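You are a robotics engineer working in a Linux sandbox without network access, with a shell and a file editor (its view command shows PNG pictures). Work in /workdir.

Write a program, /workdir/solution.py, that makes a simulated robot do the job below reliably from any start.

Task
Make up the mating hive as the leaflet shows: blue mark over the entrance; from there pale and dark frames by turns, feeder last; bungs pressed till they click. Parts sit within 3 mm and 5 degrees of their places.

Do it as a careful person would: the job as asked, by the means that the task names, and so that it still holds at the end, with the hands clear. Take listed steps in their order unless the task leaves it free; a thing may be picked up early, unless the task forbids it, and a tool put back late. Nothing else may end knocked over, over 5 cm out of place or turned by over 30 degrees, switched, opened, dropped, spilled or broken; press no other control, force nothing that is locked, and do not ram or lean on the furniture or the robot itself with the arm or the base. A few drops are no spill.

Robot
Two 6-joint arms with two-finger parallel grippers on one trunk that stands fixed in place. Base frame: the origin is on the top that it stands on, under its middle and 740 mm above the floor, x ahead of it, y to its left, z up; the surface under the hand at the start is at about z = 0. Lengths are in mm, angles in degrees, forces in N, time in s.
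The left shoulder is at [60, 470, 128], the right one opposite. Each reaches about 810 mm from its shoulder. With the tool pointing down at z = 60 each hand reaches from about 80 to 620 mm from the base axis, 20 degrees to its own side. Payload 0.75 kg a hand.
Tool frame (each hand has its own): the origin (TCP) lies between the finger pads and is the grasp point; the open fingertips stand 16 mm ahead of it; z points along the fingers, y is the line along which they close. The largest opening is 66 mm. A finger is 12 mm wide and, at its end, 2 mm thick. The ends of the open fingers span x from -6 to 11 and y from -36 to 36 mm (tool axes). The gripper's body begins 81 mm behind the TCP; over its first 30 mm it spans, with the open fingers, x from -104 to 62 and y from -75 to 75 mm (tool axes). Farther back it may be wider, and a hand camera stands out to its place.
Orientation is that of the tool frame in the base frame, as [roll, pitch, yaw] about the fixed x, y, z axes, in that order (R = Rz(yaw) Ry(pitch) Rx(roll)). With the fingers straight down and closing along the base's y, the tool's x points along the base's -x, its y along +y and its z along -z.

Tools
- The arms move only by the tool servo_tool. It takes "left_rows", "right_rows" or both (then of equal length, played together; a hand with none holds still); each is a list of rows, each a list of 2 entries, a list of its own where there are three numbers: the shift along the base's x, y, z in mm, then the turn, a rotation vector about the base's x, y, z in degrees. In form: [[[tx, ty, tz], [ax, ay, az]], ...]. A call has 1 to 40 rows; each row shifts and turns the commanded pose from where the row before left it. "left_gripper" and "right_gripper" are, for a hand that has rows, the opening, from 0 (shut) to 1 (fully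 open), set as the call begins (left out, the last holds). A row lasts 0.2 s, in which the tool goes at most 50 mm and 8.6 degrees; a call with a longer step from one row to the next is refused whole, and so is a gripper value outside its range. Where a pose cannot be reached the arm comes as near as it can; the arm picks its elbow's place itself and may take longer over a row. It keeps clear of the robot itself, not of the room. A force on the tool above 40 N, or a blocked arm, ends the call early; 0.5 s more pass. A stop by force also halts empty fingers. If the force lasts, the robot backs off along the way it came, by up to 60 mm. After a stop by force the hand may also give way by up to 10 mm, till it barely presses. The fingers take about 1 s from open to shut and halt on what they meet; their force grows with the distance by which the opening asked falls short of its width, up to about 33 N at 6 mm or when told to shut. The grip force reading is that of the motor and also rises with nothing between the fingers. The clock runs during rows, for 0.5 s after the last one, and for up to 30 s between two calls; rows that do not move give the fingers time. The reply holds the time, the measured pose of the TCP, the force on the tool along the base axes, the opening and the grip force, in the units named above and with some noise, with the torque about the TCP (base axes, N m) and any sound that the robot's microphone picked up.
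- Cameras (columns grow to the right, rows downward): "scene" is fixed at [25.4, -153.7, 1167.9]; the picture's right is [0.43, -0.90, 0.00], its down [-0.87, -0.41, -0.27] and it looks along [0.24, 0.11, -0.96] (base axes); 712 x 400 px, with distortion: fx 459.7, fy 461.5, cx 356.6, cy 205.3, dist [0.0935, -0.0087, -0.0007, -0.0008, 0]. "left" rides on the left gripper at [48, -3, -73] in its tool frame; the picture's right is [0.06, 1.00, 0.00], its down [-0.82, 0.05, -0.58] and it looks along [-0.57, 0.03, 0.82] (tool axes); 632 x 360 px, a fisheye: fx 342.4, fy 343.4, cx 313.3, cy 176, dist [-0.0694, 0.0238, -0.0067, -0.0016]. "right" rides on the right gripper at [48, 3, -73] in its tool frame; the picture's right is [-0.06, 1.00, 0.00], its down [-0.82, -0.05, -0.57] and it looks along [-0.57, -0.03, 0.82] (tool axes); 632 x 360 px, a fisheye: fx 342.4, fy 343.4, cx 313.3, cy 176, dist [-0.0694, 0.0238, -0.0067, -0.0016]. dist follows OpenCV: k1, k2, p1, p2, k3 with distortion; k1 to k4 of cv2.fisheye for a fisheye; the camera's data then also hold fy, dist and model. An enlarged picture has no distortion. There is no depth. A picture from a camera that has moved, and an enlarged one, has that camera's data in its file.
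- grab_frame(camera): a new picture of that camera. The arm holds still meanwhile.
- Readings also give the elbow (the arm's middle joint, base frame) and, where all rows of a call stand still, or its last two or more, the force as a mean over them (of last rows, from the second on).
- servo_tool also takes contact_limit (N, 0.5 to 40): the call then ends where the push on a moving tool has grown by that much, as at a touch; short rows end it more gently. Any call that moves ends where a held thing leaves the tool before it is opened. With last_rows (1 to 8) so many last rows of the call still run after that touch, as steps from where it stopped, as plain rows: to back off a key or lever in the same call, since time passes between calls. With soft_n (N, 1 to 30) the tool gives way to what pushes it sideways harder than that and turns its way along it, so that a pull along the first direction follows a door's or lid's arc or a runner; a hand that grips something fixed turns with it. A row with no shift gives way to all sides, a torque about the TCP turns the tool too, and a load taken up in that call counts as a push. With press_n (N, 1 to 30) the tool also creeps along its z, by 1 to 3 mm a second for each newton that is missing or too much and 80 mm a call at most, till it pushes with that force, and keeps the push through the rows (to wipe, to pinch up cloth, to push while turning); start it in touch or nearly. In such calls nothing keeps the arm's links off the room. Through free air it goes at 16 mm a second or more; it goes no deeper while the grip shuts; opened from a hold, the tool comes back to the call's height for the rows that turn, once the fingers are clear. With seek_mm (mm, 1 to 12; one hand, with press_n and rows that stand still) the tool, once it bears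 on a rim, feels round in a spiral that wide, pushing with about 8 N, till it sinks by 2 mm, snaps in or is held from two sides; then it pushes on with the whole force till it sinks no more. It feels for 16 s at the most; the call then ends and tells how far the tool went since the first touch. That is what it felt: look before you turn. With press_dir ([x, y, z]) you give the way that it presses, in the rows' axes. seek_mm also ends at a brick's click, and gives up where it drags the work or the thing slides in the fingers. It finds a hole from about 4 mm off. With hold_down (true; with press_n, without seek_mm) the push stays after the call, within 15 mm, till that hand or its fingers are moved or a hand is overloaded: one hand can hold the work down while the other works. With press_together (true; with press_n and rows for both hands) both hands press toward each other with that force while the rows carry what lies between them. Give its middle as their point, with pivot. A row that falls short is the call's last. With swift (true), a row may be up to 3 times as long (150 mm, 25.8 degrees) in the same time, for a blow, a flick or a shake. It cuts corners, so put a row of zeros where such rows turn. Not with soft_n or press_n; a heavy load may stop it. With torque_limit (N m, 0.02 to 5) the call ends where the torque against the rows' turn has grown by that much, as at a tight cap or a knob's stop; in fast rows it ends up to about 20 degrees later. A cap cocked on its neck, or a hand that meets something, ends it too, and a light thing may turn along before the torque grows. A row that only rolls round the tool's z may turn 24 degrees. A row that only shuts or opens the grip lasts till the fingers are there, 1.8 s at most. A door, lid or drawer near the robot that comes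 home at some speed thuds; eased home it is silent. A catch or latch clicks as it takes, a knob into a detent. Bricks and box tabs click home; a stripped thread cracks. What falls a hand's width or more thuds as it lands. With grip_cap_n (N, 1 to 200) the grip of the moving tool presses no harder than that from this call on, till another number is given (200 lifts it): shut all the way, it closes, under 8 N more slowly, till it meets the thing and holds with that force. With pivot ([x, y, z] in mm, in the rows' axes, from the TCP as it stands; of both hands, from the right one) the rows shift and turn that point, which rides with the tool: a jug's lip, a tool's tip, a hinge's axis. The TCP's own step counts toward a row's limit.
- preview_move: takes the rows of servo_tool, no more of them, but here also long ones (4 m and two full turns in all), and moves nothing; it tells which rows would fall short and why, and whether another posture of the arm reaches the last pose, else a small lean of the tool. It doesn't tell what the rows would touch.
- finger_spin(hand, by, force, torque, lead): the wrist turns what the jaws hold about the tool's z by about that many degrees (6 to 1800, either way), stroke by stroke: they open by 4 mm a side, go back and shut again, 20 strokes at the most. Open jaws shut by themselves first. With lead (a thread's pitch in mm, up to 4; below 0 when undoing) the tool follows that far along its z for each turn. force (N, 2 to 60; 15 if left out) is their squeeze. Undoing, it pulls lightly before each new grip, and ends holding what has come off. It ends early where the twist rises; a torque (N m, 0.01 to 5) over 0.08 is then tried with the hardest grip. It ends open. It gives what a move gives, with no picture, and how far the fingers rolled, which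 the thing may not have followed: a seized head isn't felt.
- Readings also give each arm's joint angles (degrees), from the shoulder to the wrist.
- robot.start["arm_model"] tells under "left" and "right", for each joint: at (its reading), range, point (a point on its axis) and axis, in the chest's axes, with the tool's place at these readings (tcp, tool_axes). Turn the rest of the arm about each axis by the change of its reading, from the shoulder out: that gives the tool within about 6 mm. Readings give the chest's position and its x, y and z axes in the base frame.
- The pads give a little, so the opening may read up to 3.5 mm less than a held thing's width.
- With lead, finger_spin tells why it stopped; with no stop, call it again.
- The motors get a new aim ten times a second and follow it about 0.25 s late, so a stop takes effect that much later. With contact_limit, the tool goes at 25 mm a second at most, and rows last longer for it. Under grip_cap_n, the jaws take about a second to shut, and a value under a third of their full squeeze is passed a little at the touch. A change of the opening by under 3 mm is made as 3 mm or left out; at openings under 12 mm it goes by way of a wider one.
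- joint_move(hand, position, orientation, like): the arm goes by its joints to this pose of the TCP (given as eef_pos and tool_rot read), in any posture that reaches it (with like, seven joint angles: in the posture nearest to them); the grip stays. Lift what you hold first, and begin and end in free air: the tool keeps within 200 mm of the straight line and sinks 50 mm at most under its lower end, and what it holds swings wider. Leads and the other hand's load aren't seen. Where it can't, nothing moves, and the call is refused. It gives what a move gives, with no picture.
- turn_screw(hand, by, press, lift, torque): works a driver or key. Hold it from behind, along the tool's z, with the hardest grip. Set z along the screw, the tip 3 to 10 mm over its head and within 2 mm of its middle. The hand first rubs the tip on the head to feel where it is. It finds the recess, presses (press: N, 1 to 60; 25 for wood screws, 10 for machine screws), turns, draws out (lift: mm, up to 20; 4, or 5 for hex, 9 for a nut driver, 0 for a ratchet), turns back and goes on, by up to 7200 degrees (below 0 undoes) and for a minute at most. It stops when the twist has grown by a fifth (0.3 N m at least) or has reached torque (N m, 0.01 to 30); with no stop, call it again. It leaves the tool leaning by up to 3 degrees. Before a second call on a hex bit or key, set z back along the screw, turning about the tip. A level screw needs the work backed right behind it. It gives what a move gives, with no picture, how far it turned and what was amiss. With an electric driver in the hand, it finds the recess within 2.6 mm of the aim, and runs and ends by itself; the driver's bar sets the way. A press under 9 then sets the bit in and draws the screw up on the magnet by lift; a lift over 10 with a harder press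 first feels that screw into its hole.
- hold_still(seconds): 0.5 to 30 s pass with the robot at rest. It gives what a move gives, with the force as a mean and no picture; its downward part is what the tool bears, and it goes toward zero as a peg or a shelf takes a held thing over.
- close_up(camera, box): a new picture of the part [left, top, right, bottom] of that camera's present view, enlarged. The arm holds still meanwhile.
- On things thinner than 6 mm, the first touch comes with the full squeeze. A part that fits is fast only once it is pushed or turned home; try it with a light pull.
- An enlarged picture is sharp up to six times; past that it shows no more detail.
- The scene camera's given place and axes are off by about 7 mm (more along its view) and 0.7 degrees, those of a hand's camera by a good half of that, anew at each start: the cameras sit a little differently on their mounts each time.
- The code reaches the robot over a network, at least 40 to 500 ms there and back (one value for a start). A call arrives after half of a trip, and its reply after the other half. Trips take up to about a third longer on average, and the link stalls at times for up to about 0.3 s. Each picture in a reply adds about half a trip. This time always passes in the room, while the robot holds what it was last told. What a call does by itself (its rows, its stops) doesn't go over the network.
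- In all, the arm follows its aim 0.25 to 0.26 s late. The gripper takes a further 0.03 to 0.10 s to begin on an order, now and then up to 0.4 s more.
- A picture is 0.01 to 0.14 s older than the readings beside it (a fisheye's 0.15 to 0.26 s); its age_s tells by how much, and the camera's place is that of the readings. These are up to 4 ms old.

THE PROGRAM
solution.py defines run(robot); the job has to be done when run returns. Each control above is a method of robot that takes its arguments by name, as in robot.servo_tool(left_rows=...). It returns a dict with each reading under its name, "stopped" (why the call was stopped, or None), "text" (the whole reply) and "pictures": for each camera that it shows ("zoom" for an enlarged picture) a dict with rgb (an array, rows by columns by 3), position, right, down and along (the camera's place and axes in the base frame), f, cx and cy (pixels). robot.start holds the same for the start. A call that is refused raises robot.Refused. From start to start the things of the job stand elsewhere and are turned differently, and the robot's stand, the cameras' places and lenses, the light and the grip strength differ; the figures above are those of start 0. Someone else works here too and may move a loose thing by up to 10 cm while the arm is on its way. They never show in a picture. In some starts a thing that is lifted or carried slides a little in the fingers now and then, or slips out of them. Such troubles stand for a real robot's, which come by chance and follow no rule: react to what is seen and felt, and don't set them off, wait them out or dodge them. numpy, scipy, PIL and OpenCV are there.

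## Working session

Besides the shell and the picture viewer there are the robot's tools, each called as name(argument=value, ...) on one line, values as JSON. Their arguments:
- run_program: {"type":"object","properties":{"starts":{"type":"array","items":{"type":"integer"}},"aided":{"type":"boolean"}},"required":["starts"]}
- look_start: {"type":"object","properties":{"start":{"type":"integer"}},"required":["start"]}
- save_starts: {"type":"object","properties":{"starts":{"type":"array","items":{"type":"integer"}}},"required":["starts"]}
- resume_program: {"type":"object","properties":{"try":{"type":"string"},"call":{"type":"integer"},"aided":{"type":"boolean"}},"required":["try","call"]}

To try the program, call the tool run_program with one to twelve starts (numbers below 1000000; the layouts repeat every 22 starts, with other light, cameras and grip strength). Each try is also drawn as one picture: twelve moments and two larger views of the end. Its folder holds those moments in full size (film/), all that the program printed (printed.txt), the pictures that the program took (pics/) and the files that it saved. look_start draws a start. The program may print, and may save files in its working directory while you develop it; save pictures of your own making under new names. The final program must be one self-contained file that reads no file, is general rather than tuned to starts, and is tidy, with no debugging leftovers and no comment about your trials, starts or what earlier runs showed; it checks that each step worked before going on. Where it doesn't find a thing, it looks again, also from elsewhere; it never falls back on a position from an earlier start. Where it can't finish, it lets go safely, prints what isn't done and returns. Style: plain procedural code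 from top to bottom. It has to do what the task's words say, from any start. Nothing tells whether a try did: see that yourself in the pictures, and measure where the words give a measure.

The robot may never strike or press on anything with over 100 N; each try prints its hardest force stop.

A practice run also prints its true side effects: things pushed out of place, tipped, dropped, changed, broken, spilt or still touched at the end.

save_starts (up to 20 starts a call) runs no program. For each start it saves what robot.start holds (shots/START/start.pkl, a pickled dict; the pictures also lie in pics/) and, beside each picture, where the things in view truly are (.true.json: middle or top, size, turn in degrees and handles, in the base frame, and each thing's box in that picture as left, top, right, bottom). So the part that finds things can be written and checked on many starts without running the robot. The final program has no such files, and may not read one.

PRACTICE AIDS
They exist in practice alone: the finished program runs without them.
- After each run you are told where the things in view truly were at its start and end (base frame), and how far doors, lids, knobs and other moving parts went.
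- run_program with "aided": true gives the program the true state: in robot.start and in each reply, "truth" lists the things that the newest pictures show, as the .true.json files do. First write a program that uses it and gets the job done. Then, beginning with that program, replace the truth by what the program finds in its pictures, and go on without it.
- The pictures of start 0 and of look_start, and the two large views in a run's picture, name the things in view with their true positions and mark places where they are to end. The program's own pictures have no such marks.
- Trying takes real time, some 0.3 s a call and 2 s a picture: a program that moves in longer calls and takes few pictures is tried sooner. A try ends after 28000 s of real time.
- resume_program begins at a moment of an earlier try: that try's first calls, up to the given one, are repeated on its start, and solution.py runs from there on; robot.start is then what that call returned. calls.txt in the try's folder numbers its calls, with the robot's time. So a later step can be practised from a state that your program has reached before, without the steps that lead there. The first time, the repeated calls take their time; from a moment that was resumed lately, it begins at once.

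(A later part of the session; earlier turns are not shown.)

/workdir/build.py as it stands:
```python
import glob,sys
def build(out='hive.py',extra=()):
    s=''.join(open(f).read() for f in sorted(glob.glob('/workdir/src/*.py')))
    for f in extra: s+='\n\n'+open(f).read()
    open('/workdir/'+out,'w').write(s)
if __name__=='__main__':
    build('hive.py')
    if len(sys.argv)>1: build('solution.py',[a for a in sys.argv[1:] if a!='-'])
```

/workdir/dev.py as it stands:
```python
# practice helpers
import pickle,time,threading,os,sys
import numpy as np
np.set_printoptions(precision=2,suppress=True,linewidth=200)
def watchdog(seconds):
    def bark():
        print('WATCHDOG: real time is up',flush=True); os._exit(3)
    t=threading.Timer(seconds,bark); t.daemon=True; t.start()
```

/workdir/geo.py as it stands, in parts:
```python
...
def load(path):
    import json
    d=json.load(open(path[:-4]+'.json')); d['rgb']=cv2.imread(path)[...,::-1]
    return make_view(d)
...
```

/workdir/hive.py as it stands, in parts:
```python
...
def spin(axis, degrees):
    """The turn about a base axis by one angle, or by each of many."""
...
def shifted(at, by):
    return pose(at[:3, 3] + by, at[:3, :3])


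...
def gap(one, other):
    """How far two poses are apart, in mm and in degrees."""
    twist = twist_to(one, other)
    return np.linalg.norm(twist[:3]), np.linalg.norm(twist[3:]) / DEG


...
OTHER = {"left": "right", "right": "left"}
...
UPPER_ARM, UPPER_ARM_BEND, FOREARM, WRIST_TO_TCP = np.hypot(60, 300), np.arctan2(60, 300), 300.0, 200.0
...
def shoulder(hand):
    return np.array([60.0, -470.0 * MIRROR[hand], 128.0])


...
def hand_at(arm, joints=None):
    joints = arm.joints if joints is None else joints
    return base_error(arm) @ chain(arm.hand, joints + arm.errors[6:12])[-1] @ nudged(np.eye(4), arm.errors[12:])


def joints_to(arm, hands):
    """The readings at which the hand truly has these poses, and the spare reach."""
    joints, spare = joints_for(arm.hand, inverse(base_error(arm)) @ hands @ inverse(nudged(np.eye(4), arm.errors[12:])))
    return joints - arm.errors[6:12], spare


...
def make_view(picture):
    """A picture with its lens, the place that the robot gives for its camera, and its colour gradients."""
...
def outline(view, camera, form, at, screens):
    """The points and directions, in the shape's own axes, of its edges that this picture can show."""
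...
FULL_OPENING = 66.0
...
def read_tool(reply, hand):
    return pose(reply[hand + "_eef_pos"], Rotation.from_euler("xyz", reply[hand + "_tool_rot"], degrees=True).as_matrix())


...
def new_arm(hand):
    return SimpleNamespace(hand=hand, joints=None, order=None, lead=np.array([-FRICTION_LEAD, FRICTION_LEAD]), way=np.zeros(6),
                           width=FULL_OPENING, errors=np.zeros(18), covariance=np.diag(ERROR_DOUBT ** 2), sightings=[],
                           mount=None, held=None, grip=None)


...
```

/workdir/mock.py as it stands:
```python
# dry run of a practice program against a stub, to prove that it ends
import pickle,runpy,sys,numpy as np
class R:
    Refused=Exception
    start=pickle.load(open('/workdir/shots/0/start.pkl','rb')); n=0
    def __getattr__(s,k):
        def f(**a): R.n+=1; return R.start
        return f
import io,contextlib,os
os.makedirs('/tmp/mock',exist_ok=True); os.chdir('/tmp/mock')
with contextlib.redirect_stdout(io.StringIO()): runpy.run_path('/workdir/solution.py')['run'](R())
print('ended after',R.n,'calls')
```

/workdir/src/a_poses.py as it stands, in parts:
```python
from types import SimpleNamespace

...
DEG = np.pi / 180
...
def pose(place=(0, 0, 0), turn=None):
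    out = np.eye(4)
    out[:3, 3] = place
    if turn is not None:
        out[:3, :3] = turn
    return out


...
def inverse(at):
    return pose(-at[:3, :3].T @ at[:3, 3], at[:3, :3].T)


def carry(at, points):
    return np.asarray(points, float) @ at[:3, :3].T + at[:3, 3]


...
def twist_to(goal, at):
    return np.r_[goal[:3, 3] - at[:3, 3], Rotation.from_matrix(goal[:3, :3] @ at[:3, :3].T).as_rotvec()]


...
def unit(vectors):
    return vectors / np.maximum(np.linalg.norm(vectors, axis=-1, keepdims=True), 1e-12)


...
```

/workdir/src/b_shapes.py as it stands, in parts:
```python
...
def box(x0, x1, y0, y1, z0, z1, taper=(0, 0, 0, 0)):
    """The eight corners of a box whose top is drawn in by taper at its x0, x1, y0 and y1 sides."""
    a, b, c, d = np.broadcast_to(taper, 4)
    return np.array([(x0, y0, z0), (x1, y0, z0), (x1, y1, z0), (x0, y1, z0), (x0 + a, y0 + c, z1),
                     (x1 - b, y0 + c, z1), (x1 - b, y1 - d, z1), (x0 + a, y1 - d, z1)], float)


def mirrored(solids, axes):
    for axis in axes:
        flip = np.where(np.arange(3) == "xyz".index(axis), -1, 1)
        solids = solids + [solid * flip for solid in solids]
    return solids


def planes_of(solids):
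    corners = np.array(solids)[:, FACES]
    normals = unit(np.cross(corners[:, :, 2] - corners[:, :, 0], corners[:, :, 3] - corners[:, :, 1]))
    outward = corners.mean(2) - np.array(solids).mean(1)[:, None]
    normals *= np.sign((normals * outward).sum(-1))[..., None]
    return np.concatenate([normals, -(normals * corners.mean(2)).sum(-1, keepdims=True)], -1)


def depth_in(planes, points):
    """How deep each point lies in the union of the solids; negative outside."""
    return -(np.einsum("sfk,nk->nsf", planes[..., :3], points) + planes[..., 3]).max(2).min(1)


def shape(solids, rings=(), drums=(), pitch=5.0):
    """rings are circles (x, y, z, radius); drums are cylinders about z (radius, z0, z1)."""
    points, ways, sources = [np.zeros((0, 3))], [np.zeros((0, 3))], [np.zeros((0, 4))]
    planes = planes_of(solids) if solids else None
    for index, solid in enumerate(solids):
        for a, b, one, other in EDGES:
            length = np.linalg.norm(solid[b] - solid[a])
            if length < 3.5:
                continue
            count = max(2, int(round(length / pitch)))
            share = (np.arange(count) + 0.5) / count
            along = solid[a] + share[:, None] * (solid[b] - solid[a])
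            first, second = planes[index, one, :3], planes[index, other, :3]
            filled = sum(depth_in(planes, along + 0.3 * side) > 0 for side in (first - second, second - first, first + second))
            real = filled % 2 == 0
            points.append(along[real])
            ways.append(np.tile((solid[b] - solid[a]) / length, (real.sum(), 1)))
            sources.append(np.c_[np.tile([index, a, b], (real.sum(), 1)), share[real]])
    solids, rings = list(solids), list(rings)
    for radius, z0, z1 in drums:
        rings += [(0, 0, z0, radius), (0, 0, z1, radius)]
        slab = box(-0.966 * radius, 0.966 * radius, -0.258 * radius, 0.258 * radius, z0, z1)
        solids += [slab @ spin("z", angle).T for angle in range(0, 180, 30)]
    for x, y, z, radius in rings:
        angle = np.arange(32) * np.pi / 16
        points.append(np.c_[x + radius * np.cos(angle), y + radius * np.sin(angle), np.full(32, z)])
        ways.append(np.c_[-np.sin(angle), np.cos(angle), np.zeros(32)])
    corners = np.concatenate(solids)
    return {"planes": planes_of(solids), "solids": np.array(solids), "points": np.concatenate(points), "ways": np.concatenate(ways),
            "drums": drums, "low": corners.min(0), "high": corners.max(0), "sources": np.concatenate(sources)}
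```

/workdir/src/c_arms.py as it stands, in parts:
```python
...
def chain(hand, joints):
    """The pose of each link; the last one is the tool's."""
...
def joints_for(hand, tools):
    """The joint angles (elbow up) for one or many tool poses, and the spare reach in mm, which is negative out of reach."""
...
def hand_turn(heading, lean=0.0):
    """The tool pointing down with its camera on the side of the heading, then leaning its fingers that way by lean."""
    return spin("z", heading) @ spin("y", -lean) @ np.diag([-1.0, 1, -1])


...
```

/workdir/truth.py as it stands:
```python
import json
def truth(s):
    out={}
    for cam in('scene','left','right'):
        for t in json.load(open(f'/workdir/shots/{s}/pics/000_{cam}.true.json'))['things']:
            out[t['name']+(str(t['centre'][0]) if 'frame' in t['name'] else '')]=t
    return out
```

View /workdir/v/a.png

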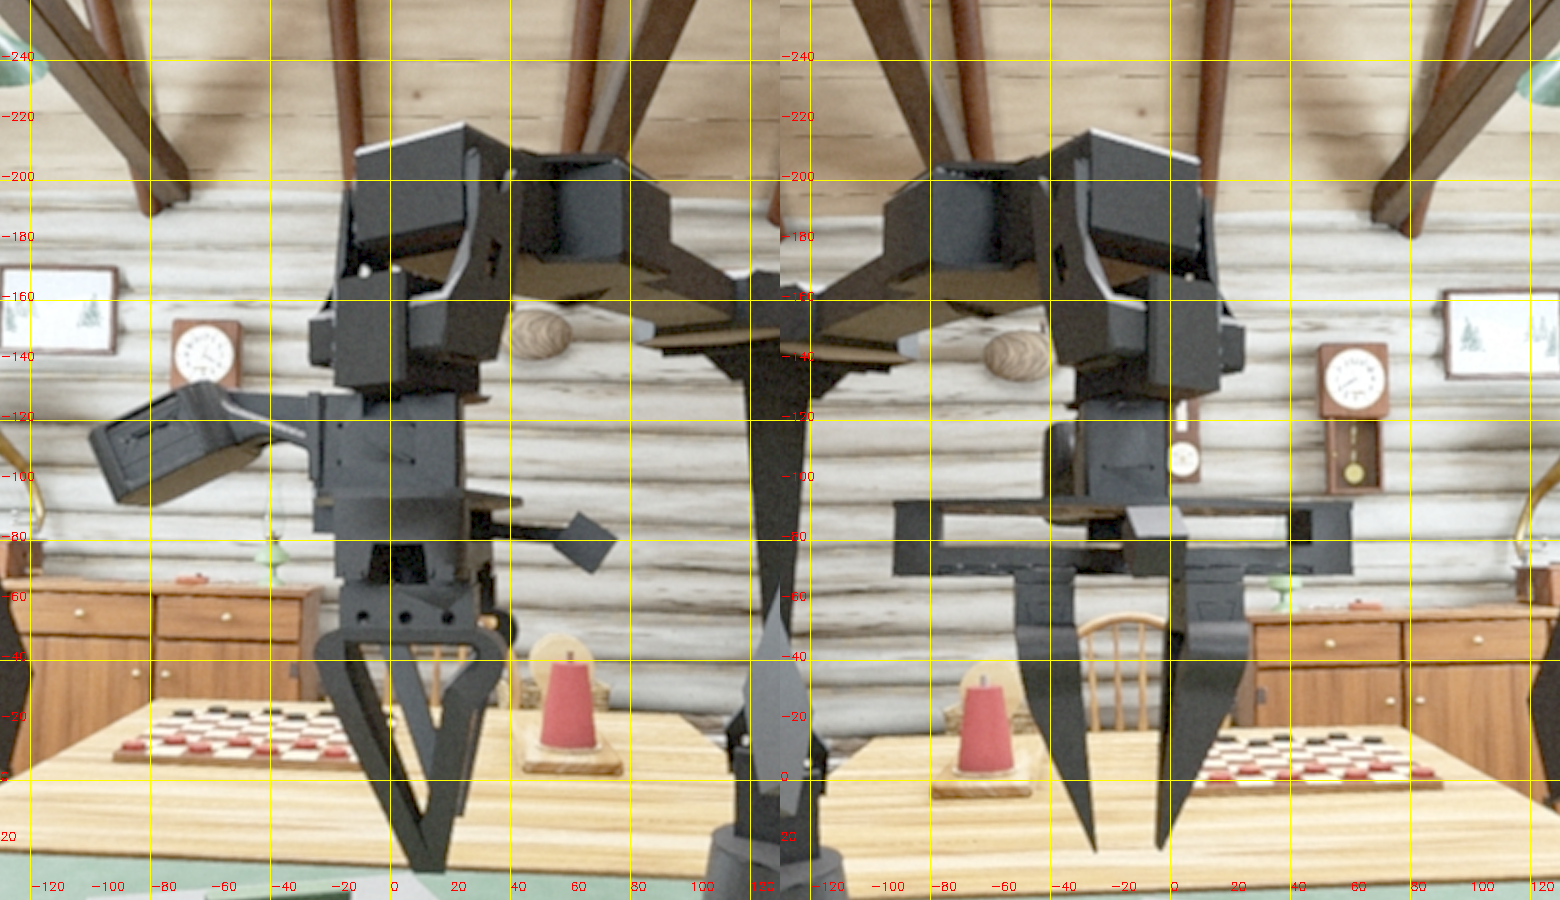

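```bash
cd /workdir; cat > x1.py <<'EOF'
def run(robot):
    import sys,time,pickle; sys.path.insert(0,'/workdir')
    import dev; dev.watchdog(400); T0=time.time()
    robot.joint_move(hand='left',position=[330,330,250],orientation=[180,0,180])
    q0=joints_for('left',pose((330,330,250),hand_turn(0)))[0]
    rng=np.random.default_rng(0); out=[]
    for i in range(3000):
        r,a=rng.uniform(115,230),rng.uniform(-100,10)*DEG
        T=pose((60+r*np.cos(a),470+r*np.sin(a),rng.uniform(18,60)),hand_turn(rng.uniform(-180,180),rng.uniform(-45,45)))
        q,sp=joints_for('left',T)
        if sp<0: continue
        Ts=[chain('left',x)[-1] for x in np.linspace(q0,q,6)]
        rows=[[list(t[:3]),list(t[3:]/DEG)] for t in (twist_to(b,a) for a,b in zip(Ts,Ts[1:]))]
        try: out.append((T,q,robot.preview_move(left_rows=rows)['text']))
        except robot.Refused as e: print(e)
        if len(out)>=400 or time.time()-T0>200: break
    pickle.dump(out,open('prev.pkl','wb')); print(len(out),time.time()-T0)
EOF
python3 build.py x1.py; cat > src/e_parts.py <<'EOF'


# ---------------------------------------------------------------------------
# The kit. A part's origin is under the middle of its footprint, and its -x end is the entrance's.
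# ---------------------------------------------------------------------------

RACK_Y, RACK_SLOTS, HIVE_SLOTS = -175.0, np.arange(-126, 127, 42.0), np.arange(-78, 79, 26.0)

BOARD = shape([box(-160, 160, -440, 440, 0, 9)] + [side + (0, RACK_Y, 0) for side in mirrored([box(-145, 145, 53, 63, 9, 73.5)], "y")], pitch=7)
FLOOR = shape([box(-119, 119, -65, 65, 0, 12), box(107, 119, -53, 53, 12, 26)] + mirrored(
    [box(-94, 119, 53, 65, 12, 26), box(-93.5, -88.5, 41, 53, 12, 21)]
    + [box(x - 6.1, x + 6.1, 40.3, 52.5, 12, 30.8) for x in (-68.3, 100.3)]
    + [box(x - 6.1, x + 6.1, 40.3, 52.5, 30.8, 37, 2.4) for x in (-68.3, 100.3)], "y"))
BLOCK = shape([box(-6, 6, -52, 52, 7, 14)] + mirrored([box(-6, 6, 12, 52, 0, 7)], "y"), pitch=2.5)
BODY = shape(mirrored([box(91, 103, -65, 65, 0, 100)], "x") + mirrored(
    [box(-91, 91, 53, 65, 0, 73), box(-91, 91, 60, 65, 73, 100)]
    + [box(x + 9.7, x + 16.3, 53, 60, 73, 82.5, 1.5) for x in HIVE_SLOTS[:-1]], "y"))
FRAME = shape([box(-9, 9, -59, 59, 61, 69.5), box(-5.8, 5.8, -15.8, 15.8, 69.5, 85), box(-6.5, 6.5, -48, 48, 0, 61)], pitch=4)
COVER = shape([box(-103, 103, -65, 65, 8, 13)] + mirrored([box(95, 103, -65, 65, 13, 35)], "x") + mirrored([box(-95, 95, 57, 65, 13, 35)], "y"),
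              rings=[(62, 0, 13, 12), (-40, 0, 13, 8)])
ROOF = shape([box(-111.5, 111.5, -73.5, 73.5, 0, 25), box(-44.5, 44.5, -9.5, 9.5, 25, 46)])
BIG_BUNG = shape([], drums=[(11.5, 0, 8), (16, 8, 22)])
SMALL_BUNG = shape([], drums=[(7.5, 0, 8), (12, 8, 22)])

# What the hands keep clear of besides: the table, the leaflet behind the board, the camera's mast and the arms' feet.
TABLE = shape([box(-400, 1000, -900, 900, -50, 0)], pitch=900)
LEAFLET_ROOM = shape([box(172, 420, -330, 330, 0, 275, (95, 95, 0, 0))], pitch=25)
MAST = shape([box(-60, 90, -75, 75, 0, 30), box(-30, 70, -45, 45, 30, 700)], pitch=25)
ARM_FOOT = shape([], drums=[(100, 0, 12), (60, 12, 180)])

# The arm's links, each in its own axes.
UPPER_ARM_LINK = shape([box(-30, 30, -35, 35, 0, 300), box(0, 90, -40, 40, 265, 335)], pitch=20)
FOREARM_LINK = shape([box(-30, 30, -35, 35, 0, 300)], pitch=20)
PALM = shape([box(-26, 40, -76, 76, -106, -80), box(20, 72, -16, 16, -102, -76), box(-105, -20, -25, 25, -145, -100),
              box(-40, 40, -40, 40, -235, -106)], pitch=10)
FINGERTIP = np.array([2.5, 0, 16])


@cache
def fingers(width):
    """Both fingers, this far open."""
    y = width / 2
    return shape(mirrored([box(-14, 16, y, y + 16, -20, 16, (11, 8, 0, 14.5)), box(-28, 28, y, y + 27, -50, -20, (14, 12, 0, 11)),
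                           box(-28, 28, y, y + 27, -80, -50)], "y"), pitch=4)


def finger_outline():
    """The edges by which the fully open fingers stand out in their own camera's picture."""
    corners = np.array(mirrored([box(-13.8, 15.1, 34.9, 47.5, -20, 16, (11.4, 7.7, -2.8, 13.9))], "y"))
    starts, ends = corners[:, [0, 2, 4]].reshape(-1, 1, 3), corners[:, [4, 6, 5]].reshape(-1, 1, 3)
    points = starts + np.linspace(0.05, 0.95, 14)[:, None] * (ends - starts)
    speck = shape([box(-1, 1, -1, 1, -200, -199)])
    return dict(speck, points=points.reshape(-1, 3), ways=np.broadcast_to(unit(ends - starts), points.shape).reshape(-1, 3))
EOF
python3 - <<'EOF'
s=open('/workdir/src/a_poses.py').read()
s=s.replace('from types import','from functools import cache\nfrom types import')
open('/workdir/src/a_poses.py','w').write(s)
s=open('/workdir/src/c_arms.py').read()
s=s.replace('with its camera on the side of the heading, then leaning its fingers that way by lean.','with its camera looking toward the heading, then leaning its fingers that way by lean.')
open('/workdir/src/c_arms.py','w').write(s)
s=open('/workdir/src/b_shapes.py').read()
s=s.replace('''points, ways, sources = [np.zeros((0, 3))], [np.zeros((0, 3))], [np.zeros((0, 4))]''','''points, ways = [np.zeros((0, 3))], [np.zeros((0, 3))]''')
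s=s.replace('''            sources.append(np.c_[np.tile([index, a, b], (real.sum(), 1)), share[real]])\n''','')
s=s.replace('''    return {"planes": planes_of(solids), "solids": np.array(solids), "points": np.concatenate(points), "ways": np.concatenate(ways),
            "drums": drums, "low": corners.min(0), "high": corners.max(0), "sources": np.concatenate(sources)}
''','''    return {"planes": planes_of(solids), "points": np.concatenate(points), "ways": np.concatenate(ways), "drums": drums,
            "corners": corners, "hull": np.concatenate(points + [corners]), "low": corners.min(0), "high": corners.max(0)}


def apart(ones, others, enough=30.0):
    """The least distance, up to enough, between two lists of shapes with their poses; negative where they overlap."""
    least = enough
    for one, other in product(ones, others):
        for (form, at), (solid, solid_at) in ((one, other), (other, one)):
            into = inverse(solid_at) @ at
            corners = carry(into, form["corners"])
            if (corners.min(0) > solid["high"] + least).any() or (corners.max(0) < solid["low"] - least).any():
                break
            points = carry(into, form["hull"])
            points = points[((points > solid["low"] - max(least, 0)) & (points < solid["high"] + max(least, 0))).all(1)]
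            least = min(least, -depth_in(solid["planes"], points).max(initial=-enough))
    return least
''')
s=s.replace('''    return -(np.einsum("sfk,nk->nsf", planes[..., :3], points) + planes[..., 3]).max(2).min(1)''','''    return -(planes[..., :3] @ points.T + planes[..., 3:]).max(1).min(0)''')
open('/workdir/src/b_shapes.py','w').write(s)
s=open('/workdir/src/a_poses.py').read()
s=s.replace('from types import','from itertools import product\nfrom types import')
open('/workdir/src/a_poses.py','w').write(s)
EOF
cp src/b_shapes.py /tmp/b.py; python3 build.py x1.py; timeout 100 python3 mock.py 2>&1 | tail -1
```

```text
ended after 401 calls
```

run_program(starts=[0])

```text
start 0: the program ran to its end; ended at 21 s after 401 calls; force stops 0; side effects: none; picture: runs/012_start0/film.png
truly, at the start (base frame, mm): entrance block middle [212.0, 174.0, 15.0], turned -18.0 degrees; hive body middle [405.0, 125.0, 59.0], turned -90.0 degrees; pale wax frame middle [417.0, -225.0, 56.0], turned -90.0 degrees; dark comb frame middle [249.0, -225.0, 56.0], turned -90.0 degrees; pale wax frame middle [291.0, -225.0, 56.0], turned -90.0 degrees; dark comb frame middle [333.0, -225.0, 56.0], turned -90.0 degrees; pale wax frame middle [501.0, -225.0, 56.0], turned -90.0 degrees; dark comb frame middle [459.0, -225.0, 56.0], turned -90.0 degrees; frame feeder middle [375.0, -225.0, 56.0], turned -90.0 degrees; hive inner cover middle [408.0, 344.0, 27.0], turned -111.0 degrees; hive roof middle [398.0, -426.0, 32.0], turned 111.0 degrees; feed bung middle [131.0, 269.0, 11.0], turned 16.0 degrees; queen cell bung middle [143.0, 369.0, 11.0], turned 163.0 degrees; hive floor middle [374.0, -50.0, 28.0], turned -90.0 degrees; hive work board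 middle [375.0, -50.0, 40.0], turned -90.0 degrees; hive leaflet middle [671.0, 31.0, 133.0], turned -92.0 degrees
truly, at the end (base frame, mm): entrance block middle [212.0, 174.0, 15.0], turned -18.0 degrees; hive body middle [405.0, 125.0, 59.0], turned -90.0 degrees; pale wax frame middle [417.0, -225.0, 56.0], turned -90.0 degrees; dark comb frame middle [249.0, -225.0, 56.0], turned -90.0 degrees; pale wax frame middle [291.0, -225.0, 56.0], turned -90.0 degrees; dark comb frame middle [333.0, -225.0, 56.0], turned -90.0 degrees; pale wax frame middle [501.0, -225.0, 56.0], turned -90.0 degrees; dark comb frame middle [459.0, -225.0, 56.0], turned -90.0 degrees; frame feeder middle [375.0, -225.0, 56.0], turned -90.0 degrees; hive inner cover middle [408.0, 344.0, 27.0], turned -111.0 degrees; hive roof middle [398.0, -426.0, 32.0], turned 111.0 degrees; feed bung middle [131.0, 269.0, 11.0], turned 16.0 degrees; queen cell bung middle [143.0, 369.0, 11.0], turned 163.0 degrees; hive floor middle [374.0, -50.0, 28.0], turned -90.0 degrees; hive work board middle [375.0, -50.0, 40.0], turned -90.0 degrees; hive leaflet middle [671.0, 31.0, 133.0], turned -92.0 degrees
400 45.36783790588379
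```

```bash
cd /workdir; cat > t15.py <<'EOF'
import pickle,dev,collections,re
from hive import *
D=pickle.load(open('runs/012_start0/prev.pkl','rb'))
print(collections.Counter(re.sub(r'[\d.]+','#',t)[:150] for _,_,t in D).most_common(6))
ok=np.array(['every' in t for _,_,t in D]); print(ok.mean())
hull=np.r_[PALM['hull'],fingers(66)['hull']]
def seg(p,a,b):
    t=np.clip((p-a)@(b-a)/((b-a)@(b-a)),0,1); return np.linalg.norm(p-a-t[:,None]*(b-a),axis=1).min()
F=[]
for T,q,t in D:
    p=carry(T,hull); r=np.hypot(p[:,0]-60,p[:,1]-470); L=chain('left',q)
    F.append([r[p[:,2]<40].min(initial=300),r[p[:,2]<100].min(initial=300),r[p[:,2]<170].min(),r.min(),seg(p,L[1][:3,3],carry(L[1],(0,0,300))),np.hypot(T[0,3]-60,T[1,3]-470),np.hypot(L[3][0,3]-60,L[3][1,3]-470),q[2],T[2,3]])
F=np.array(F)
for i,n in enumerate('low40 low100 low170 all upper tcp wrist q3 z'.split()):
    print(n,np.percentile(F[ok,i],[0,5,50]),np.percentile(F[~ok,i],[50,90,95,100]))
import matplotlib; matplotlib.use('Agg'); import matplotlib.pyplot as plt
f,a=plt.subplots(1,3,figsize=(15,5))
for ax,(i,j) in zip(a,((5,2),(5,4),(2,4))): ax.scatter(F[:,i],F[:,j],c=np.where(ok,'g','r'),s=10); ax.grid()
plt.tight_layout(); plt.savefig('v/a.png',dpi=80)
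EOF
timeout 100 python3 t15.py
```

```text
[('every row is in reach', 233), ("left hand would fall short: row # (row #: the arm would meet the robot's body; short by # mm and # degrees; no clear posture reaches the last pose fro", 153), ("left hand would fall short: row #, # (row #: the arm would meet the robot's body; short by # mm and # degrees; no clear posture reaches the last pose ", 14)]
0.5825
low40 [111.81 124.68 166.96] [110.59 190.82 300.   300.  ]
low100 [ 58.57  96.78 134.38] [ 75.8  100.52 108.51 124.54]
low170 [ 34.05  72.51 119.4 ] [ 60.5   90.59  99.38 114.59]
all [ 34.05  57.63 118.25] [ 58.92  89.94  99.38 114.59]
upper [ 37.42  73.5  120.99] [ 62.    93.18 102.54 129.06]
tcp [127.68 150.68 195.84] [146.36 180.09 188.87 225.6 ]
wrist [ 98.22 135.45 213.8 ] [138.69 207.85 219.64 260.4 ]
q3 [118.74 130.15 145.39] [158.57 166.5  167.78 172.62]
z [18.3  20.95 40.36] [36.06 55.36 58.53 59.67]Traceback (most recent call last):
  File "/workdir/t15.py", line 16, in <module>
    import matplotlib; matplotlib.use('Agg'); import matplotlib.pyplot as plt
    ^^^^^^^^^^^^^^^^^
ModuleNotFoundError: No module named 'matplotlib'
```

```bash
cd /workdir; python3 - <<'EOF'
s=open('/workdir/src/e_parts.py').read()
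s=s.replace("drums=[(100, 0, 12), (60, 12, 180)]","drums=[(104, 0, 30), (80, 30, 100), (60, 100, 170)]").replace("box(20, 72, -16, 16, -102, -76)","box(20, 72, -16, 16, -102, -80)")
s+='''

def pinches(width, points, turn, leans, bite, cost=0.0):
    """Ways to hold a part: the hand's pose in the part's axes, the width between the fingers, and a cost."""
    turns = [turn @ hand_turn(0, lean) for lean in leans]
    return [(pose(point - way @ (FINGERTIP - (0, 0, bite)), way), width, cost) for point in np.array(points, float) for way in turns]


def kind(form, grasps, likenesses, rests, lift, mouth):
    """A kind of part. It looks the same in so many turns about z, and rests in these turns.
    lift frees it from its place, and mouth is the height over its seat at which it may first touch."""
    return SimpleNamespace(form=form, grasps=grasps, lift=lift, mouth=mouth, rests=rests, middle=(form["low"] + form["high"]) / 2,
                           likenesses=np.array([pose(turn=spin("z", 360 * i / likenesses)) for i in range(likenesses)]))


UPRIGHT, ACROSS, BACK = np.eye(3), spin("z", 90), spin("z", 180)
LEANS, ALL_ROUND = np.arange(-45, 46, 5), np.r_[np.arange(-180, 180, 10), -135, -45, 45, 135]
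KINDS = {
    "block": kind(BLOCK, pinches(12, [(0, 0, 8)], ACROSS, ALL_ROUND, 3.5) + pinches(12, [(0, -25, 8), (0, 25, 8)], ACROSS, ALL_ROUND, 3.5, 1.5)
                  + pinches(14, [(0, -25, 7), (0, 25, 7)], spin("y", 90) @ ACROSS, ALL_ROUND, 2.5, 1.5),
                  2, [UPRIGHT, spin("x", 90), spin("y", 90), spin("y", -90), spin("x", 180)], 40, 16),
    "body": kind(BODY, sum((pinches(5, [(0, -62.5, 92), (0, 62.5, 92)], turn, LEANS, 9) + pinches(12, [(-97, 0, 85), (97, 0, 85)], turn @ ACROSS, LEANS, 15, 1.5)
                            for turn in (UPRIGHT, BACK)), []), 1, [UPRIGHT], 25, 11),
    "frame": kind(FRAME, pinches(31.6, [(0, 0, 79)], UPRIGHT, np.arange(-135, 136, 5), 4), 2, [UPRIGHT, spin("y", 90), spin("y", -90)], 97, 27),
    "cover": kind(COVER, sum((pinches(8, [(0, -61, 26)], turn, LEANS, 8) + pinches(8, [(0, 61, 26)], turn, LEANS, 8)
                              + pinches(8, [(-99, 0, 26), (99, 0, 26)], turn @ ACROSS, LEANS, 8, 1.0) for turn in (UPRIGHT, BACK)), []), 1, [UPRIGHT], 22, 8),
    "big bung": kind(BIG_BUNG, pinches(32, [(0, 0, 16)], UPRIGHT, ALL_ROUND, 3), 12, [UPRIGHT, spin("y", 90), spin("y", 180)], 30, 8),
    "small bung": kind(SMALL_BUNG, pinches(24, [(0, 0, 16)], UPRIGHT, ALL_ROUND, 3), 12, [UPRIGHT, spin("y", 90), spin("y", 180)], 30, 8),
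    "roof": kind(ROOF, pinches(19, [(0, 0, 37)], UPRIGHT, LEANS, 7), 2, [UPRIGHT], 28, 15),
}
'''
open('/workdir/src/e_parts.py','w').write(s)
EOF
cat > src/g_plan.py <<'EOF'


# ---------------------------------------------------------------------------
# Planning: clear routes, places to look from, and which hand holds a part how.
# ---------------------------------------------------------------------------

APPROACH = 55.0
REST_JOINTS = np.array([5.0, -15, 85, 0, 100, 0])


class Mishap(Exception):
    """A step did not go as planned; the parts have to be looked at again."""


def obstacles(job, but=()):
    fixed = [(TABLE, np.eye(4)), (MAST, np.eye(4))] + [(ARM_FOOT, pose(shoulder(hand) * (1, 1, 0))) for hand in OTHER]
    if "board" in job.things:
        fixed.append((LEAFLET_ROOM, job.things["board"].at))
    return fixed + [(thing.form, thing.at) for name, thing in job.things.items() if name not in but]


def hand_shapes(arm, at, width=None):
    held = [(arm.held.form, at @ arm.grip)] if arm.held else []
    return [(fingers(round(arm.width if width is None else width)), at), (PALM, at)] + held


def arm_shapes(arm, joints=None):
    """The upper arm, the forearm, the hand and what it holds."""
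    joints = arm.joints if joints is None else joints
    links = chain(arm.hand, joints + arm.errors[6:12])
    return [(UPPER_ARM_LINK, links[1]), (FOREARM_LINK, links[2])] + hand_shapes(arm, hand_at(arm, joints))


def room_around(job, arm, joints, enough=20.0):
    """How far the arm is from the things, and, with a wider berth, from the other arm."""
    shapes = arm_shapes(arm, joints)
    things = apart(shapes[1:], obstacles(job, but=[arm.held.name] if arm.held else []), enough)
    return min(things, apart(shapes, arm_shapes(job.arms[OTHER[arm.hand]]), enough + 25) - 25)


def raised(arm, joints, height):
    """The joints for the hand that much higher, drawn toward the shoulder as far as the reach asks."""
    at = shifted(hand_at(arm, joints), (0, 0, height))
    inward = unit((shoulder(arm.hand) - carry(at, (0, 0, -WRIST_TO_TCP))) * (1, 1, 0))
    options, spare = joints_to(arm, np.array([shifted(at, inward * by) for by in range(0, 200, 20)]))
    return options[np.argmax(spare > 8)] if (spare > 8).any() else joints


def route(job, arm, goal):
    """Corners in joint space by which the arm gets to the goal without coming near anything."""
    start, random = arm.joints, np.random.default_rng(0)
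    ends = [(hand_at(arm, joints), room_around(job, arm, joints)) for joints in (start, goal)]

    def clear(corners):
        for a, b in zip(corners, corners[1:]):
            for joints in np.linspace(a, b, int(np.abs(b - a) @ (9, 9, 6, 3, 4, 2) / 25) + 2)[1:]:
                at = hand_at(arm, joints)
                need = min([20] + [room - 1.5 + 0.12 * np.dot(gap(at, end), (1, 1)) for end, room in ends])
                if room_around(job, arm, joints) < need:
                    return False
        return True

    options = [[]]
    for height in (50, 100, 170):
        first, last = raised(arm, start, height), raised(arm, goal, height)
        options += [[raised(arm, (start + goal) / 2, height)], [first], [last], [first, last]]
    for _ in range(40):
        middle = (start + goal) / 2 + random.normal(size=6) * (20, 10, 10, 15, 10, 25) + (0, -15, 0, 0, 0, 0)
        middle = np.clip(middle, (-100, -60, 30, -100, 25, -165), (130, 60, 150, 100, 115, 165))
        options.append([raised(arm, start, random.uniform(20, 120)), middle, raised(arm, goal, random.uniform(20, 120))])
    for between in options:
        if clear([start, *between, goal]):
            return [start, *between, goal]
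    raise Mishap(f"the {arm.hand} arm has no clear way")


def viewpoint(job, arm, sights, avoid=(), across=None):
    """The joints from which the arm's camera best sees these shapes, clear of the shapes to avoid and not along the line across."""
    target = carry(sights[0][1], (sights[0][0]["low"] + sights[0][0]["high"]) / 2)
    hands = []
    for heading, lean, distance in product(range(0, 360, 20), (-25, -10, 5, 20), (220, 280, 350)):
        turn = hand_turn(heading, lean)
        hands.append(pose(target - turn @ carry(arm.mount, (0, 0, distance)), turn))
    options, spare = joints_to(arm, np.array(hands))
    screens = obstacles(job, but=[name for name, thing in job.things.items() if any(thing.at is at for _, at in sights)])
    best = (-np.inf, None)
    for joints in [arm.joints, *options[spare > 12]]:
        shapes, camera = arm_shapes(arm, joints), hand_at(arm, joints) @ arm.mount
        offset = carry(inverse(camera), target)
        value = -np.linalg.norm(offset) / 700 - np.hypot(*offset[:2]) / 300 - np.abs(joints - arm.joints).sum() / 2500
        value += 0.1 * (joints is arm.joints) - (0 if across is None else 0.4 * (camera[:3, 2] @ across) ** 2)
        if value + 0.6 > best[0] and apart(shapes[1:], screens + list(sights), 45) > 40 and apart(shapes, avoid, 70) > 65:
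            seen = [len(outline(arm.lens, camera, form, at, screens + list(avoid[:4]) + shapes[2:3])[0]) / len(form["points"]) for form, at in sights]
            best = max(best, (value + min(np.mean(seen), 0.6), joints), key=lambda choice: choice[0])
    return best[1]


def resting_places(job, thing):
    """Poses in which a part can be set down on the way, to be taken up again differently."""
    board, others = job.things["board"].at, obstacles(job, but=[thing.name, "board"])[1:]
    if thing.form is FRAME:
        return [board @ pose((x, RACK_Y, 12.5)) for x in RACK_SLOTS]
    spots = []
    for x, y in [*product(range(-260, 101, 40), range(-400, 401, 40)), carry(inverse(board), thing.home[:3, 3])[:2]]:
        inside = min(160 - abs(x), 440 - abs(y))
        spot = carry(board, (x, y, 9 if inside > 0 else 0))
        if abs(inside) > 35 and spot[0] > 150:
            free = apart([(SMALL_BUNG, pose(spot))], others + [(BOARD, shifted(board, (0, 0, -20)))], 150)
            spots.append((free - 0.15 * np.linalg.norm(spot - thing.at[:3, 3]), spot))
    chosen = [spots[-1][1]]
    for _, spot in sorted(spots, key=lambda choice: -choice[0]):
        if len(chosen) < 5 and all(np.linalg.norm(spot - other) > 90 for other in chosen[1:]):
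            chosen.append(spot)
    rests = thing.kind.rests[:2]
    return [rest_on(thing.kind, spot, spin("z", yaw) @ rest) for spot in chosen for rest in rests for yaw in range(0, 360, 30)]


def rest_on(part, spot, turn):
    """The pose of a part so turned, with its middle over the spot."""
    return pose(spot - (turn @ part.middle) * (1, 1, 0) - (0, 0, (part.form["corners"] @ turn[2]).min()), turn)


def hold_costs(arm, hands, lift):
    """A quick cost for each pose of the hand, which is infinite out of reach or in the table."""
    backed, lifted = hands.copy(), hands.copy()
    backed[..., :3, 3] -= APPROACH * hands[..., :3, 2]
    lifted[..., 2, 3] += lift
    (joints, spare), (upper, spare_lifted) = joints_to(arm, hands), joints_to(arm, lifted)
    spare = np.minimum.reduce([spare, spare_lifted, joints_to(arm, backed)[1]])
    lowest = (hands[..., 2, :3] @ PALM["corners"].T).min(-1) + hands[..., 2, 3]
    lean, look = (np.arccos(np.clip(-hands[..., 2, :3] @ way, -1, 1)) / DEG for way in ((0, 0, 1), arm.mount[:3, 2]))
    cost = 25 / (np.maximum(spare, 0) + 2) + (lean / 45) ** 2 + (look / 80) ** 2 + 30 * hands[..., 2, 1] ** 2 + (joints[..., 5] / 200) ** 2
    return np.where((spare > 2) & (lowest > 3) & (lean < 62) & (np.abs(upper - joints).max(-1) < 60), cost, np.inf)


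def opening_for(width):
    return min(width + 15, FULL_OPENING)


def meets_itself(job, arm, at):
    """Whether the robot would refuse this pose for being too near its own foot."""
    if np.linalg.norm((at[:3, 3] - shoulder(arm.hand))[:2]) > 270:
        return False
    path = np.r_[np.linspace(arm.order, REST_JOINTS, 3), np.linspace(REST_JOINTS, joints_to(arm, shifted(at, (0, 0, -5)))[0], 5)[1:]]
    tools = [chain(arm.hand, joints)[-1] for joints in path]
    rows = [[list(twist[:3]), list(twist[3:] / DEG)] for twist in map(twist_to, tools[1:], tools)]
    return "no clear posture" in job.robot.preview_move(**{arm.hand + "_rows": rows})["text"]


def crowding(job, arm, thing, place, at, width):
    """The cost of the hand's nearness to other things while it holds a part there; infinite where it would touch them."""
    others, backed = obstacles(job, but=[thing.name]), at @ pose((0, 0, -APPROACH))
    tips = min(apart([(fingers(round(opening_for(width))), at @ pose((0, 0, -back)))], others + [(thing.form, place)], 4) for back in (0, 12, 30))
    if tips < 1:
        return np.inf
    palm = apart([(PALM, at), (PALM, backed), (fingers(FULL_OPENING), backed)], others + [(thing.form, place)], 20)
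    return np.inf if palm < 3 or meets_itself(job, arm, at) else 1.5 / tips + 6 / (palm - 1)


def plan_move(job, thing, goal):
    """The first move of the cheapest way to get a part to its goal: the arm, its grasp and width, and where it sets the part down."""
    part, arms = thing.kind, list(job.arms.values())
    holder = next((arm for arm in arms if arm.held is thing), None)
    grasps = part.grasps + ([(inverse(holder.grip), holder.width, 0)] if holder else [])
    held_as, widths, costs = (np.array(column) for column in zip(*grasps))
    for most_moves in (1, 4):
        places = [thing.home if holder else thing.at, goal] + (resting_places(job, thing) if most_moves > 1 else [])
        hands = np.array(places)[:, None, None] @ part.likenesses[None, None] @ held_as[None, :, None]
        table = np.concatenate([hold_costs(arm, hands, part.lift) for arm in arms], 1)
        for index, place in enumerate(places[2:], 2):
            if apart([(thing.form, shifted(place, (0, 0, 9)))], obstacles(job, but=[thing.name]), 9) < (0 if thing.form is FRAME else 8):
                table[index] = np.inf
        best, checked = table.min(2), set()
        for _ in range(3000):
            steps = cheapest_moves(best, np.tile(costs, 2), most_moves, (arms.index(holder) + 1) * len(grasps) - 1 if holder else None)
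            unchecked = [key for key in ((place, hold, table[place, hold].argmin()) for place, hold in steps) if key not in checked]
            if not unchecked:
                break
            place, hold, like = unchecked[0]
            arm, grasp = arms[hold // len(grasps)], hold % len(grasps)
            table[place, hold, like] += crowding(job, arm, thing, places[place], hands[place, grasp, like], widths[grasp])
            best[place, hold] = table[place, hold].min()
            checked.add(unchecked[0])
        if steps and not unchecked:
            (source, hold), (place, _) = steps[0], steps[0 if holder else 1]
            grasp, like = hold % len(grasps), part.likenesses[table[place, hold].argmin()]
            return SimpleNamespace(arm=arms[hold // len(grasps)], grasp=part.likenesses[table[source, hold].argmin()] @ held_as[grasp],
                                   width=widths[grasp], place=places[place] @ like, hand=places[place] @ like @ held_as[grasp], last=place == 1)
    raise Mishap(f"no hand can bring the {thing.name} to its place")


def cheapest_moves(costs, hold_costs, most_moves, first_hold):
    """The places and holds, in turn taking up and setting down, that lead from place 0 (or from a hold) to place 1."""
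    at_place, trail, outcomes = np.where(np.arange(len(costs)) == 0, 0, np.inf), [], []
    for move in range(most_moves):
        taking = at_place[:, None] + costs
        holding = taking.min(0) + hold_costs + 10
        if move == 0 and first_hold is not None:
            holding = np.where(np.arange(len(holding)) == first_hold, 0, np.inf)
        at_place = (holding + costs).min(1)
        trail.append((taking.argmin(0), (holding + costs).argmin(1)))
        outcomes.append(at_place[1])
    steps, place = [], 1
    for sources, holds in reversed(trail[:np.argmin(outcomes) + 1] if np.isfinite(min(outcomes)) else []):
        steps = [(sources[holds[place]], holds[place]), (place, holds[place])] + steps
        place = sources[holds[place]]
    return steps[first_hold is not None:]
EOF
cat > devworld.py <<'EOF'
# things from the saved truth (practice only)
from hive import *
from truth import truth
import numpy as np
def new_thing(name,kind,at,form=None,firm=False):
    k=KINDS.get(kind); return SimpleNamespace(name=name,kind=k,form=form or k.form,at=at,home=at,firm=firm)
def world(s,T=None):
    T=T or truth(s); out={}
    c=lambda n:np.array(T[n]['centre'])
    b=c('hive work board')*(1,1,0) if 'hive work board' in T else np.array([375,0,0.])
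    out['board']=new_thing('board',None,pose(b),BOARD,True); out['floor']=new_thing('floor',None,pose(b+(-1,0,9)),FLOOR,True)
    for name,kind,tn in(('block','block','entrance block'),('body','body','hive body'),('cover','cover','hive inner cover'),('roof','roof','hive roof'),('big bung','big bung','feed bung'),('small bung','small bung','queen cell bung')):
        if tn not in T: continue
        t=T[tn]; R=spin('z',t['yaw']+90)
        if name=='block': R=R@(spin('y',90) if t['tilt']>45 else spin('x',t['tilt']*np.sign(R[0,1])))
        if 'bung' in name: R=R@spin('y',t['tilt'])
        out[name]=new_thing(name,kind,pose(c(tn)-R@KINDS[kind].middle,R))
    n={'dark':0,'pale':0}
    for x,col in zip(RACK_SLOTS,'dark pale dark feeder pale dark pale'.split()):
        name=col if col=='feeder' else f'{col} frame {n[col]+1}'; n[col]=n.get(col,0)+1
        out[name]=new_thing(name,'frame',pose(b+(x,RACK_Y,12.5)))
    return out
EOF
cat > t16.py <<'EOF'
import dev,pickle,sys,time
from devworld import *
class Rob:
    def preview_move(s,**k): return {'text':'ok'}
def desc(h):
    z=h[:3,2]; return f"lean {np.degrees(np.arccos(-z[2])):.0f}@{np.degrees(np.arctan2(z[1],z[0])):.0f} cam{'under' if h[2,0]<0 else 'top'}"
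for s in map(int,sys.argv[1:]):
    job=SimpleNamespace(robot=Rob(),arms={h:new_arm(h) for h in OTHER},things=world(s))
    st=pickle.load(open(f'shots/{s}/start.pkl','rb'))
    for h,a in job.arms.items():
        a.joints=a.order=REST_JOINTS.copy(); v=make_view(st['pictures'][h]); a.lens=v; a.mount=inverse(read_tool(st,h))@v['given']
    F=job.things['floor'].at; B=F@pose((16,0,26)); C=B@pose((0,0,92))
    steps=[('block',F@pose((-81.5,0,12))),('body',B),('feeder',B@pose((78,0,12)))]+[(f'dark frame {i+1}',B@pose((HIVE_SLOTS[1+2*i],0,12))) for i in range(3)]+[(f'pale frame {i+1}',B@pose((HIVE_SLOTS[2*i],0,12))) for i in range(3)]+[('cover',C),('small bung',C@pose((-40,0,5))),('big bung',C@pose((62,0,5))),('roof',C@pose((0,0,22)))]
    print('start',s)
    for name,goal in steps:
        if name not in job.things or (len(sys.argv)>4 and 'frame' in name): continue
        th=job.things[name]
        for i in range(4):
            t0=time.time()
            try: m=plan_move(job,th,goal)
            except Mishap as e: print('  FAIL',e,round(time.time()-t0,1)); break
            if len(sys.argv)<=4 or not m.last or i: print('  ',name,m.arm.hand,'w',m.width,'tip',carry(m.grasp,FINGERTIP).round(),desc(th.at@m.grasp),'->',desc(m.hand),'spare',joints_to(m.arm,shifted(m.hand,(0,0,th.kind.lift)))[1].round(),'' if m.last else (m.place[:3,3].round(),m.place[:3,2].round()),round(time.time()-t0,1))
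            th.at=th.home=m.place
            if m.last: break
        th.at=goal
EOF
python3 build.py; timeout 300 python3 t16.py 0 8 19
```

```text
start 0
   block left w 12 tip [0. 1. 5.] lean 2@162 camunder -> lean 10@-90 camunder spare 47.0  0.1
   body left w 5 tip [ 4. 62. 84.] lean 25@-0 camtop -> lean 25@-0 camtop spare 48.0  0.1
   feeder right w 31.6 tip [ 2. -0. 76.] lean 35@-0 camtop -> lean 35@-0 camtop spare 33.0  0.0
   dark frame 1 right w 31.6 tip [-1.  0. 75.] lean 15@180 camtop -> lean 15@-0 camtop spare 45.0  0.1
   dark frame 2 right w 31.6 tip [-1.  0. 75.] lean 20@180 camtop -> lean 20@-0 camtop spare 34.0  0.1
   dark frame 3 right w 31.6 tip [ 2. -0. 76.] lean 30@-0 camtop -> lean 30@-0 camtop spare 33.0  0.0
   pale frame 1 right w 31.6 tip [ 0.  0. 75.] lean 0@0 camtop -> lean 0@0 camtop spare 27.0  0.1
   pale frame 2 right w 31.6 tip [-1.  0. 75.] lean 15@180 camtop -> lean 15@-0 camtop spare 34.0  0.1
   pale frame 3 right w 31.6 tip [ 2. -0. 75.] lean 25@-0 camtop -> lean 25@-0 camtop spare 33.0  0.0
   cover left w 8 tip [-99.  -3.  18.] lean 20@-111 camtop -> lean 20@-90 camtop spare 48.0  0.1
   small bung left w 24 tip [-1. -1. 13.] lean 30@133 camtop -> lean 30@-90 camtop spare 51.0  0.2
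   big bung left w 32 tip [ 1.  1. 13.] lean 30@166 camtop -> lean 30@-30 camtop spare 6.0  0.3
   roof right w 19 tip [ 2. -0. 30.] lean 20@-159 camtop -> lean 20@-0 camtop spare 39.0  0.0
start 8
   block left w 12 tip [ 0. 23.  6.] lean 45@-90 camunder -> lean 45@-30 camunder spare 86.0 (array([155., 160.,   0.]), array([0., 0., 1.])) 2.6
   block left w 12 tip [0. 0. 4.] lean 0@0 camtop -> lean 0@0 camtop spare 57.0  0.0
   body left w 5 tip [ 1. 62. 83.] lean 5@0 camunder -> lean 5@0 camunder spare 42.0  0.1
   feeder right w 31.6 tip [ 3. -0. 76.] lean 45@-0 camtop -> lean 45@-0 camtop spare 18.0  0.0
   dark frame 1 right w 31.6 tip [ 2. -0. 75.] lean 25@-0 camtop -> lean 25@-0 camtop spare 25.0  0.1
   dark frame 2 right w 31.6 tip [ 2. -0. 76.] lean 35@-0 camtop -> lean 35@-0 camtop spare 27.0  0.0
   dark frame 3 right w 31.6 tip [ 2. -0. 76.] lean 35@-0 camtop -> lean 35@-0 camtop spare 7.0  0.0
   pale frame 1 right w 31.6 tip [ 1.  0. 75.] lean 15@0 camunder -> lean 15@0 camunder spare 14.0  0.1
   pale frame 2 right w 31.6 tip [ 2. -0. 76.] lean 30@-0 camtop -> lean 30@-0 camtop spare 26.0  0.0
   pale frame 3 right w 31.6 tip [ 3. -0. 76.] lean 40@-0 camtop -> lean 40@-0 camtop spare 28.0  0.0
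   cover left w 8 tip [ 2. 61. 18.] lean 15@45 camtop -> lean 15@-0 camtop spare 55.0  0.1
   small bung left w 24 tip [-0. -1. 13.] lean 20@-166 camtop -> lean 20@-90 camtop spare 56.0  0.3
   big bung left w 32 tip [-2.  0. 13.] lean 30@-144 camtop -> lean 30@-30 camtop spare 44.0  0.2
   roof right w 19 tip [ 3. -0. 31.] lean 30@174 camtop -> lean 30@-0 camtop spare 22.0  0.0
start 19
   block left w 12 tip [-0.  0.  4.] lean 0@0 camtop -> lean 0@0 camtop spare 77.0  0.0
   body left w 5 tip [ 0. 62. 83.] lean 0@0 camtop -> lean 0@0 camtop spare 59.0  0.1
   feeder right w 31.6 tip [ 2. -0. 76.] lean 35@-0 camtop -> lean 35@-0 camtop spare 17.0  0.0
   dark frame 1 right w 31.6 tip [-1.  0. 75.] lean 20@180 camtop -> lean 20@-0 camtop spare 31.0  0.1
   dark frame 2 right w 31.6 tip [ 2. -0. 75.] lean 25@-0 camtop -> lean 25@-0 camtop spare 24.0  0.1
   dark frame 3 right w 31.6 tip [ 2. -0. 76.] lean 35@-0 camtop -> lean 35@-0 camtop spare 27.0  0.0
   pale frame 1 right w 31.6 tip [-0.  0. 75.] lean 5@180 camtop -> lean 5@-0 camtop spare 17.0  0.1
   pale frame 2 right w 31.6 tip [ 2. -0. 75.] lean 25@-0 camtop -> lean 25@-0 camtop spare 32.0  0.1
   pale frame 3 right w 31.6 tip [ 2. -0. 76.] lean 30@-0 camtop -> lean 30@-0 camtop spare 25.0  0.0
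   cover left w 8 tip [ 0. 61. 18.] lean 0@0 camtop -> lean 0@0 camtop spare 47.0  0.0
   small bung left w 24 tip [-1. -1. 13.] lean 20@111 camtop -> lean 20@-120 camtop spare 55.0  0.2
   big bung left w 32 tip [-1.  1. 13.] lean 20@146 camtop -> lean 20@-30 camtop spare 35.0  0.2
   roof right w 19 tip [ 3. -0. 31.] lean 25@173 camtop -> lean 25@-0 camtop spare 30.0  0.1
```

```bash
cd /workdir; timeout 500 python3 t16.py 1 2 3 4 5 6 7 9 10 11 12 13 14 15 16 17 18 | tr '\n' '~' | sed 's/~start/ start/g' | tr '~' '\n'
```

```text
start 1
  FAIL no hand can bring the small bung to its place 0.5 start 2 start 3
   body left w 5 tip [  0. -62.  83.] lean 0@0 camtop -> lean 0@0 camtop spare 129.0 (array([355., 190.,   9.]), array([0., 0., 1.])) 0.4
   body left w 5 tip [ 3. 62. 84.] lean 20@120 camtop -> lean 20@-0 camtop spare 38.0  0.0 start 4
   block left w 12 tip [ 0. 23.  6.] lean 45@-90 camunder -> lean 45@-30 camunder spare 97.0 (array([155., 110.,   0.]), array([0., 0., 1.])) 2.6
   block left w 12 tip [0. 1. 5.] lean 10@-30 camunder -> lean 10@-90 camunder spare 47.0  0.1 start 5
   big bung left w 32 tip [ 3. -0. 17.] lean 7@-179 camtop -> lean 10@180 camtop spare 134.0 (array([166., 190.,  15.]), array([-1.,  0.,  0.])) 2.4
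   big bung left w 32 tip [-2.  0. 14.] lean 45@0 camtop -> lean 45@-60 camunder spare 63.0  0.1 start 6
   block left w 12 tip [ 0. 23.  6.] lean 45@-90 camunder -> lean 45@-120 camunder spare 88.0 (array([ 155., -130.,    0.]), array([0., 0., 1.])) 1.9
   block right w 12 tip [-0.  0.  4.] lean 0@0 camtop -> lean 0@0 camtop spare 100.0  0.0 start 7 start 9
  FAIL no hand can bring the block to its place 0.8 start 10 start 11 start 12
   block left w 14 tip [ 2. 26.  7.] lean 30@93 camtop -> lean 60@-30 camunder spare 86.0 (array([152., 144.,  52.]), array([0., 1., 0.])) 6.1
   block left w 12 tip [-0. -2.  5.] lean 50@-120 camtop -> lean 40@-120 camunder spare 86.0 (array([155., -90.,   0.]), array([0., 0., 1.])) 3.9
   block right w 12 tip [-0.  0.  4.] lean 0@0 camtop -> lean 0@0 camtop spare 100.0  0.1 start 13 start 14 start 15 start 16
   block left w 12 tip [ 0. 23.  6.] lean 45@-90 camunder -> lean 45@-30 camunder spare 97.0 (array([155., 110.,   0.]), array([0., 0., 1.])) 2.2
   block left w 12 tip [0. 1. 5.] lean 10@-30 camunder -> lean 10@-90 camunder spare 47.0  0.1 start 17 start 18
```

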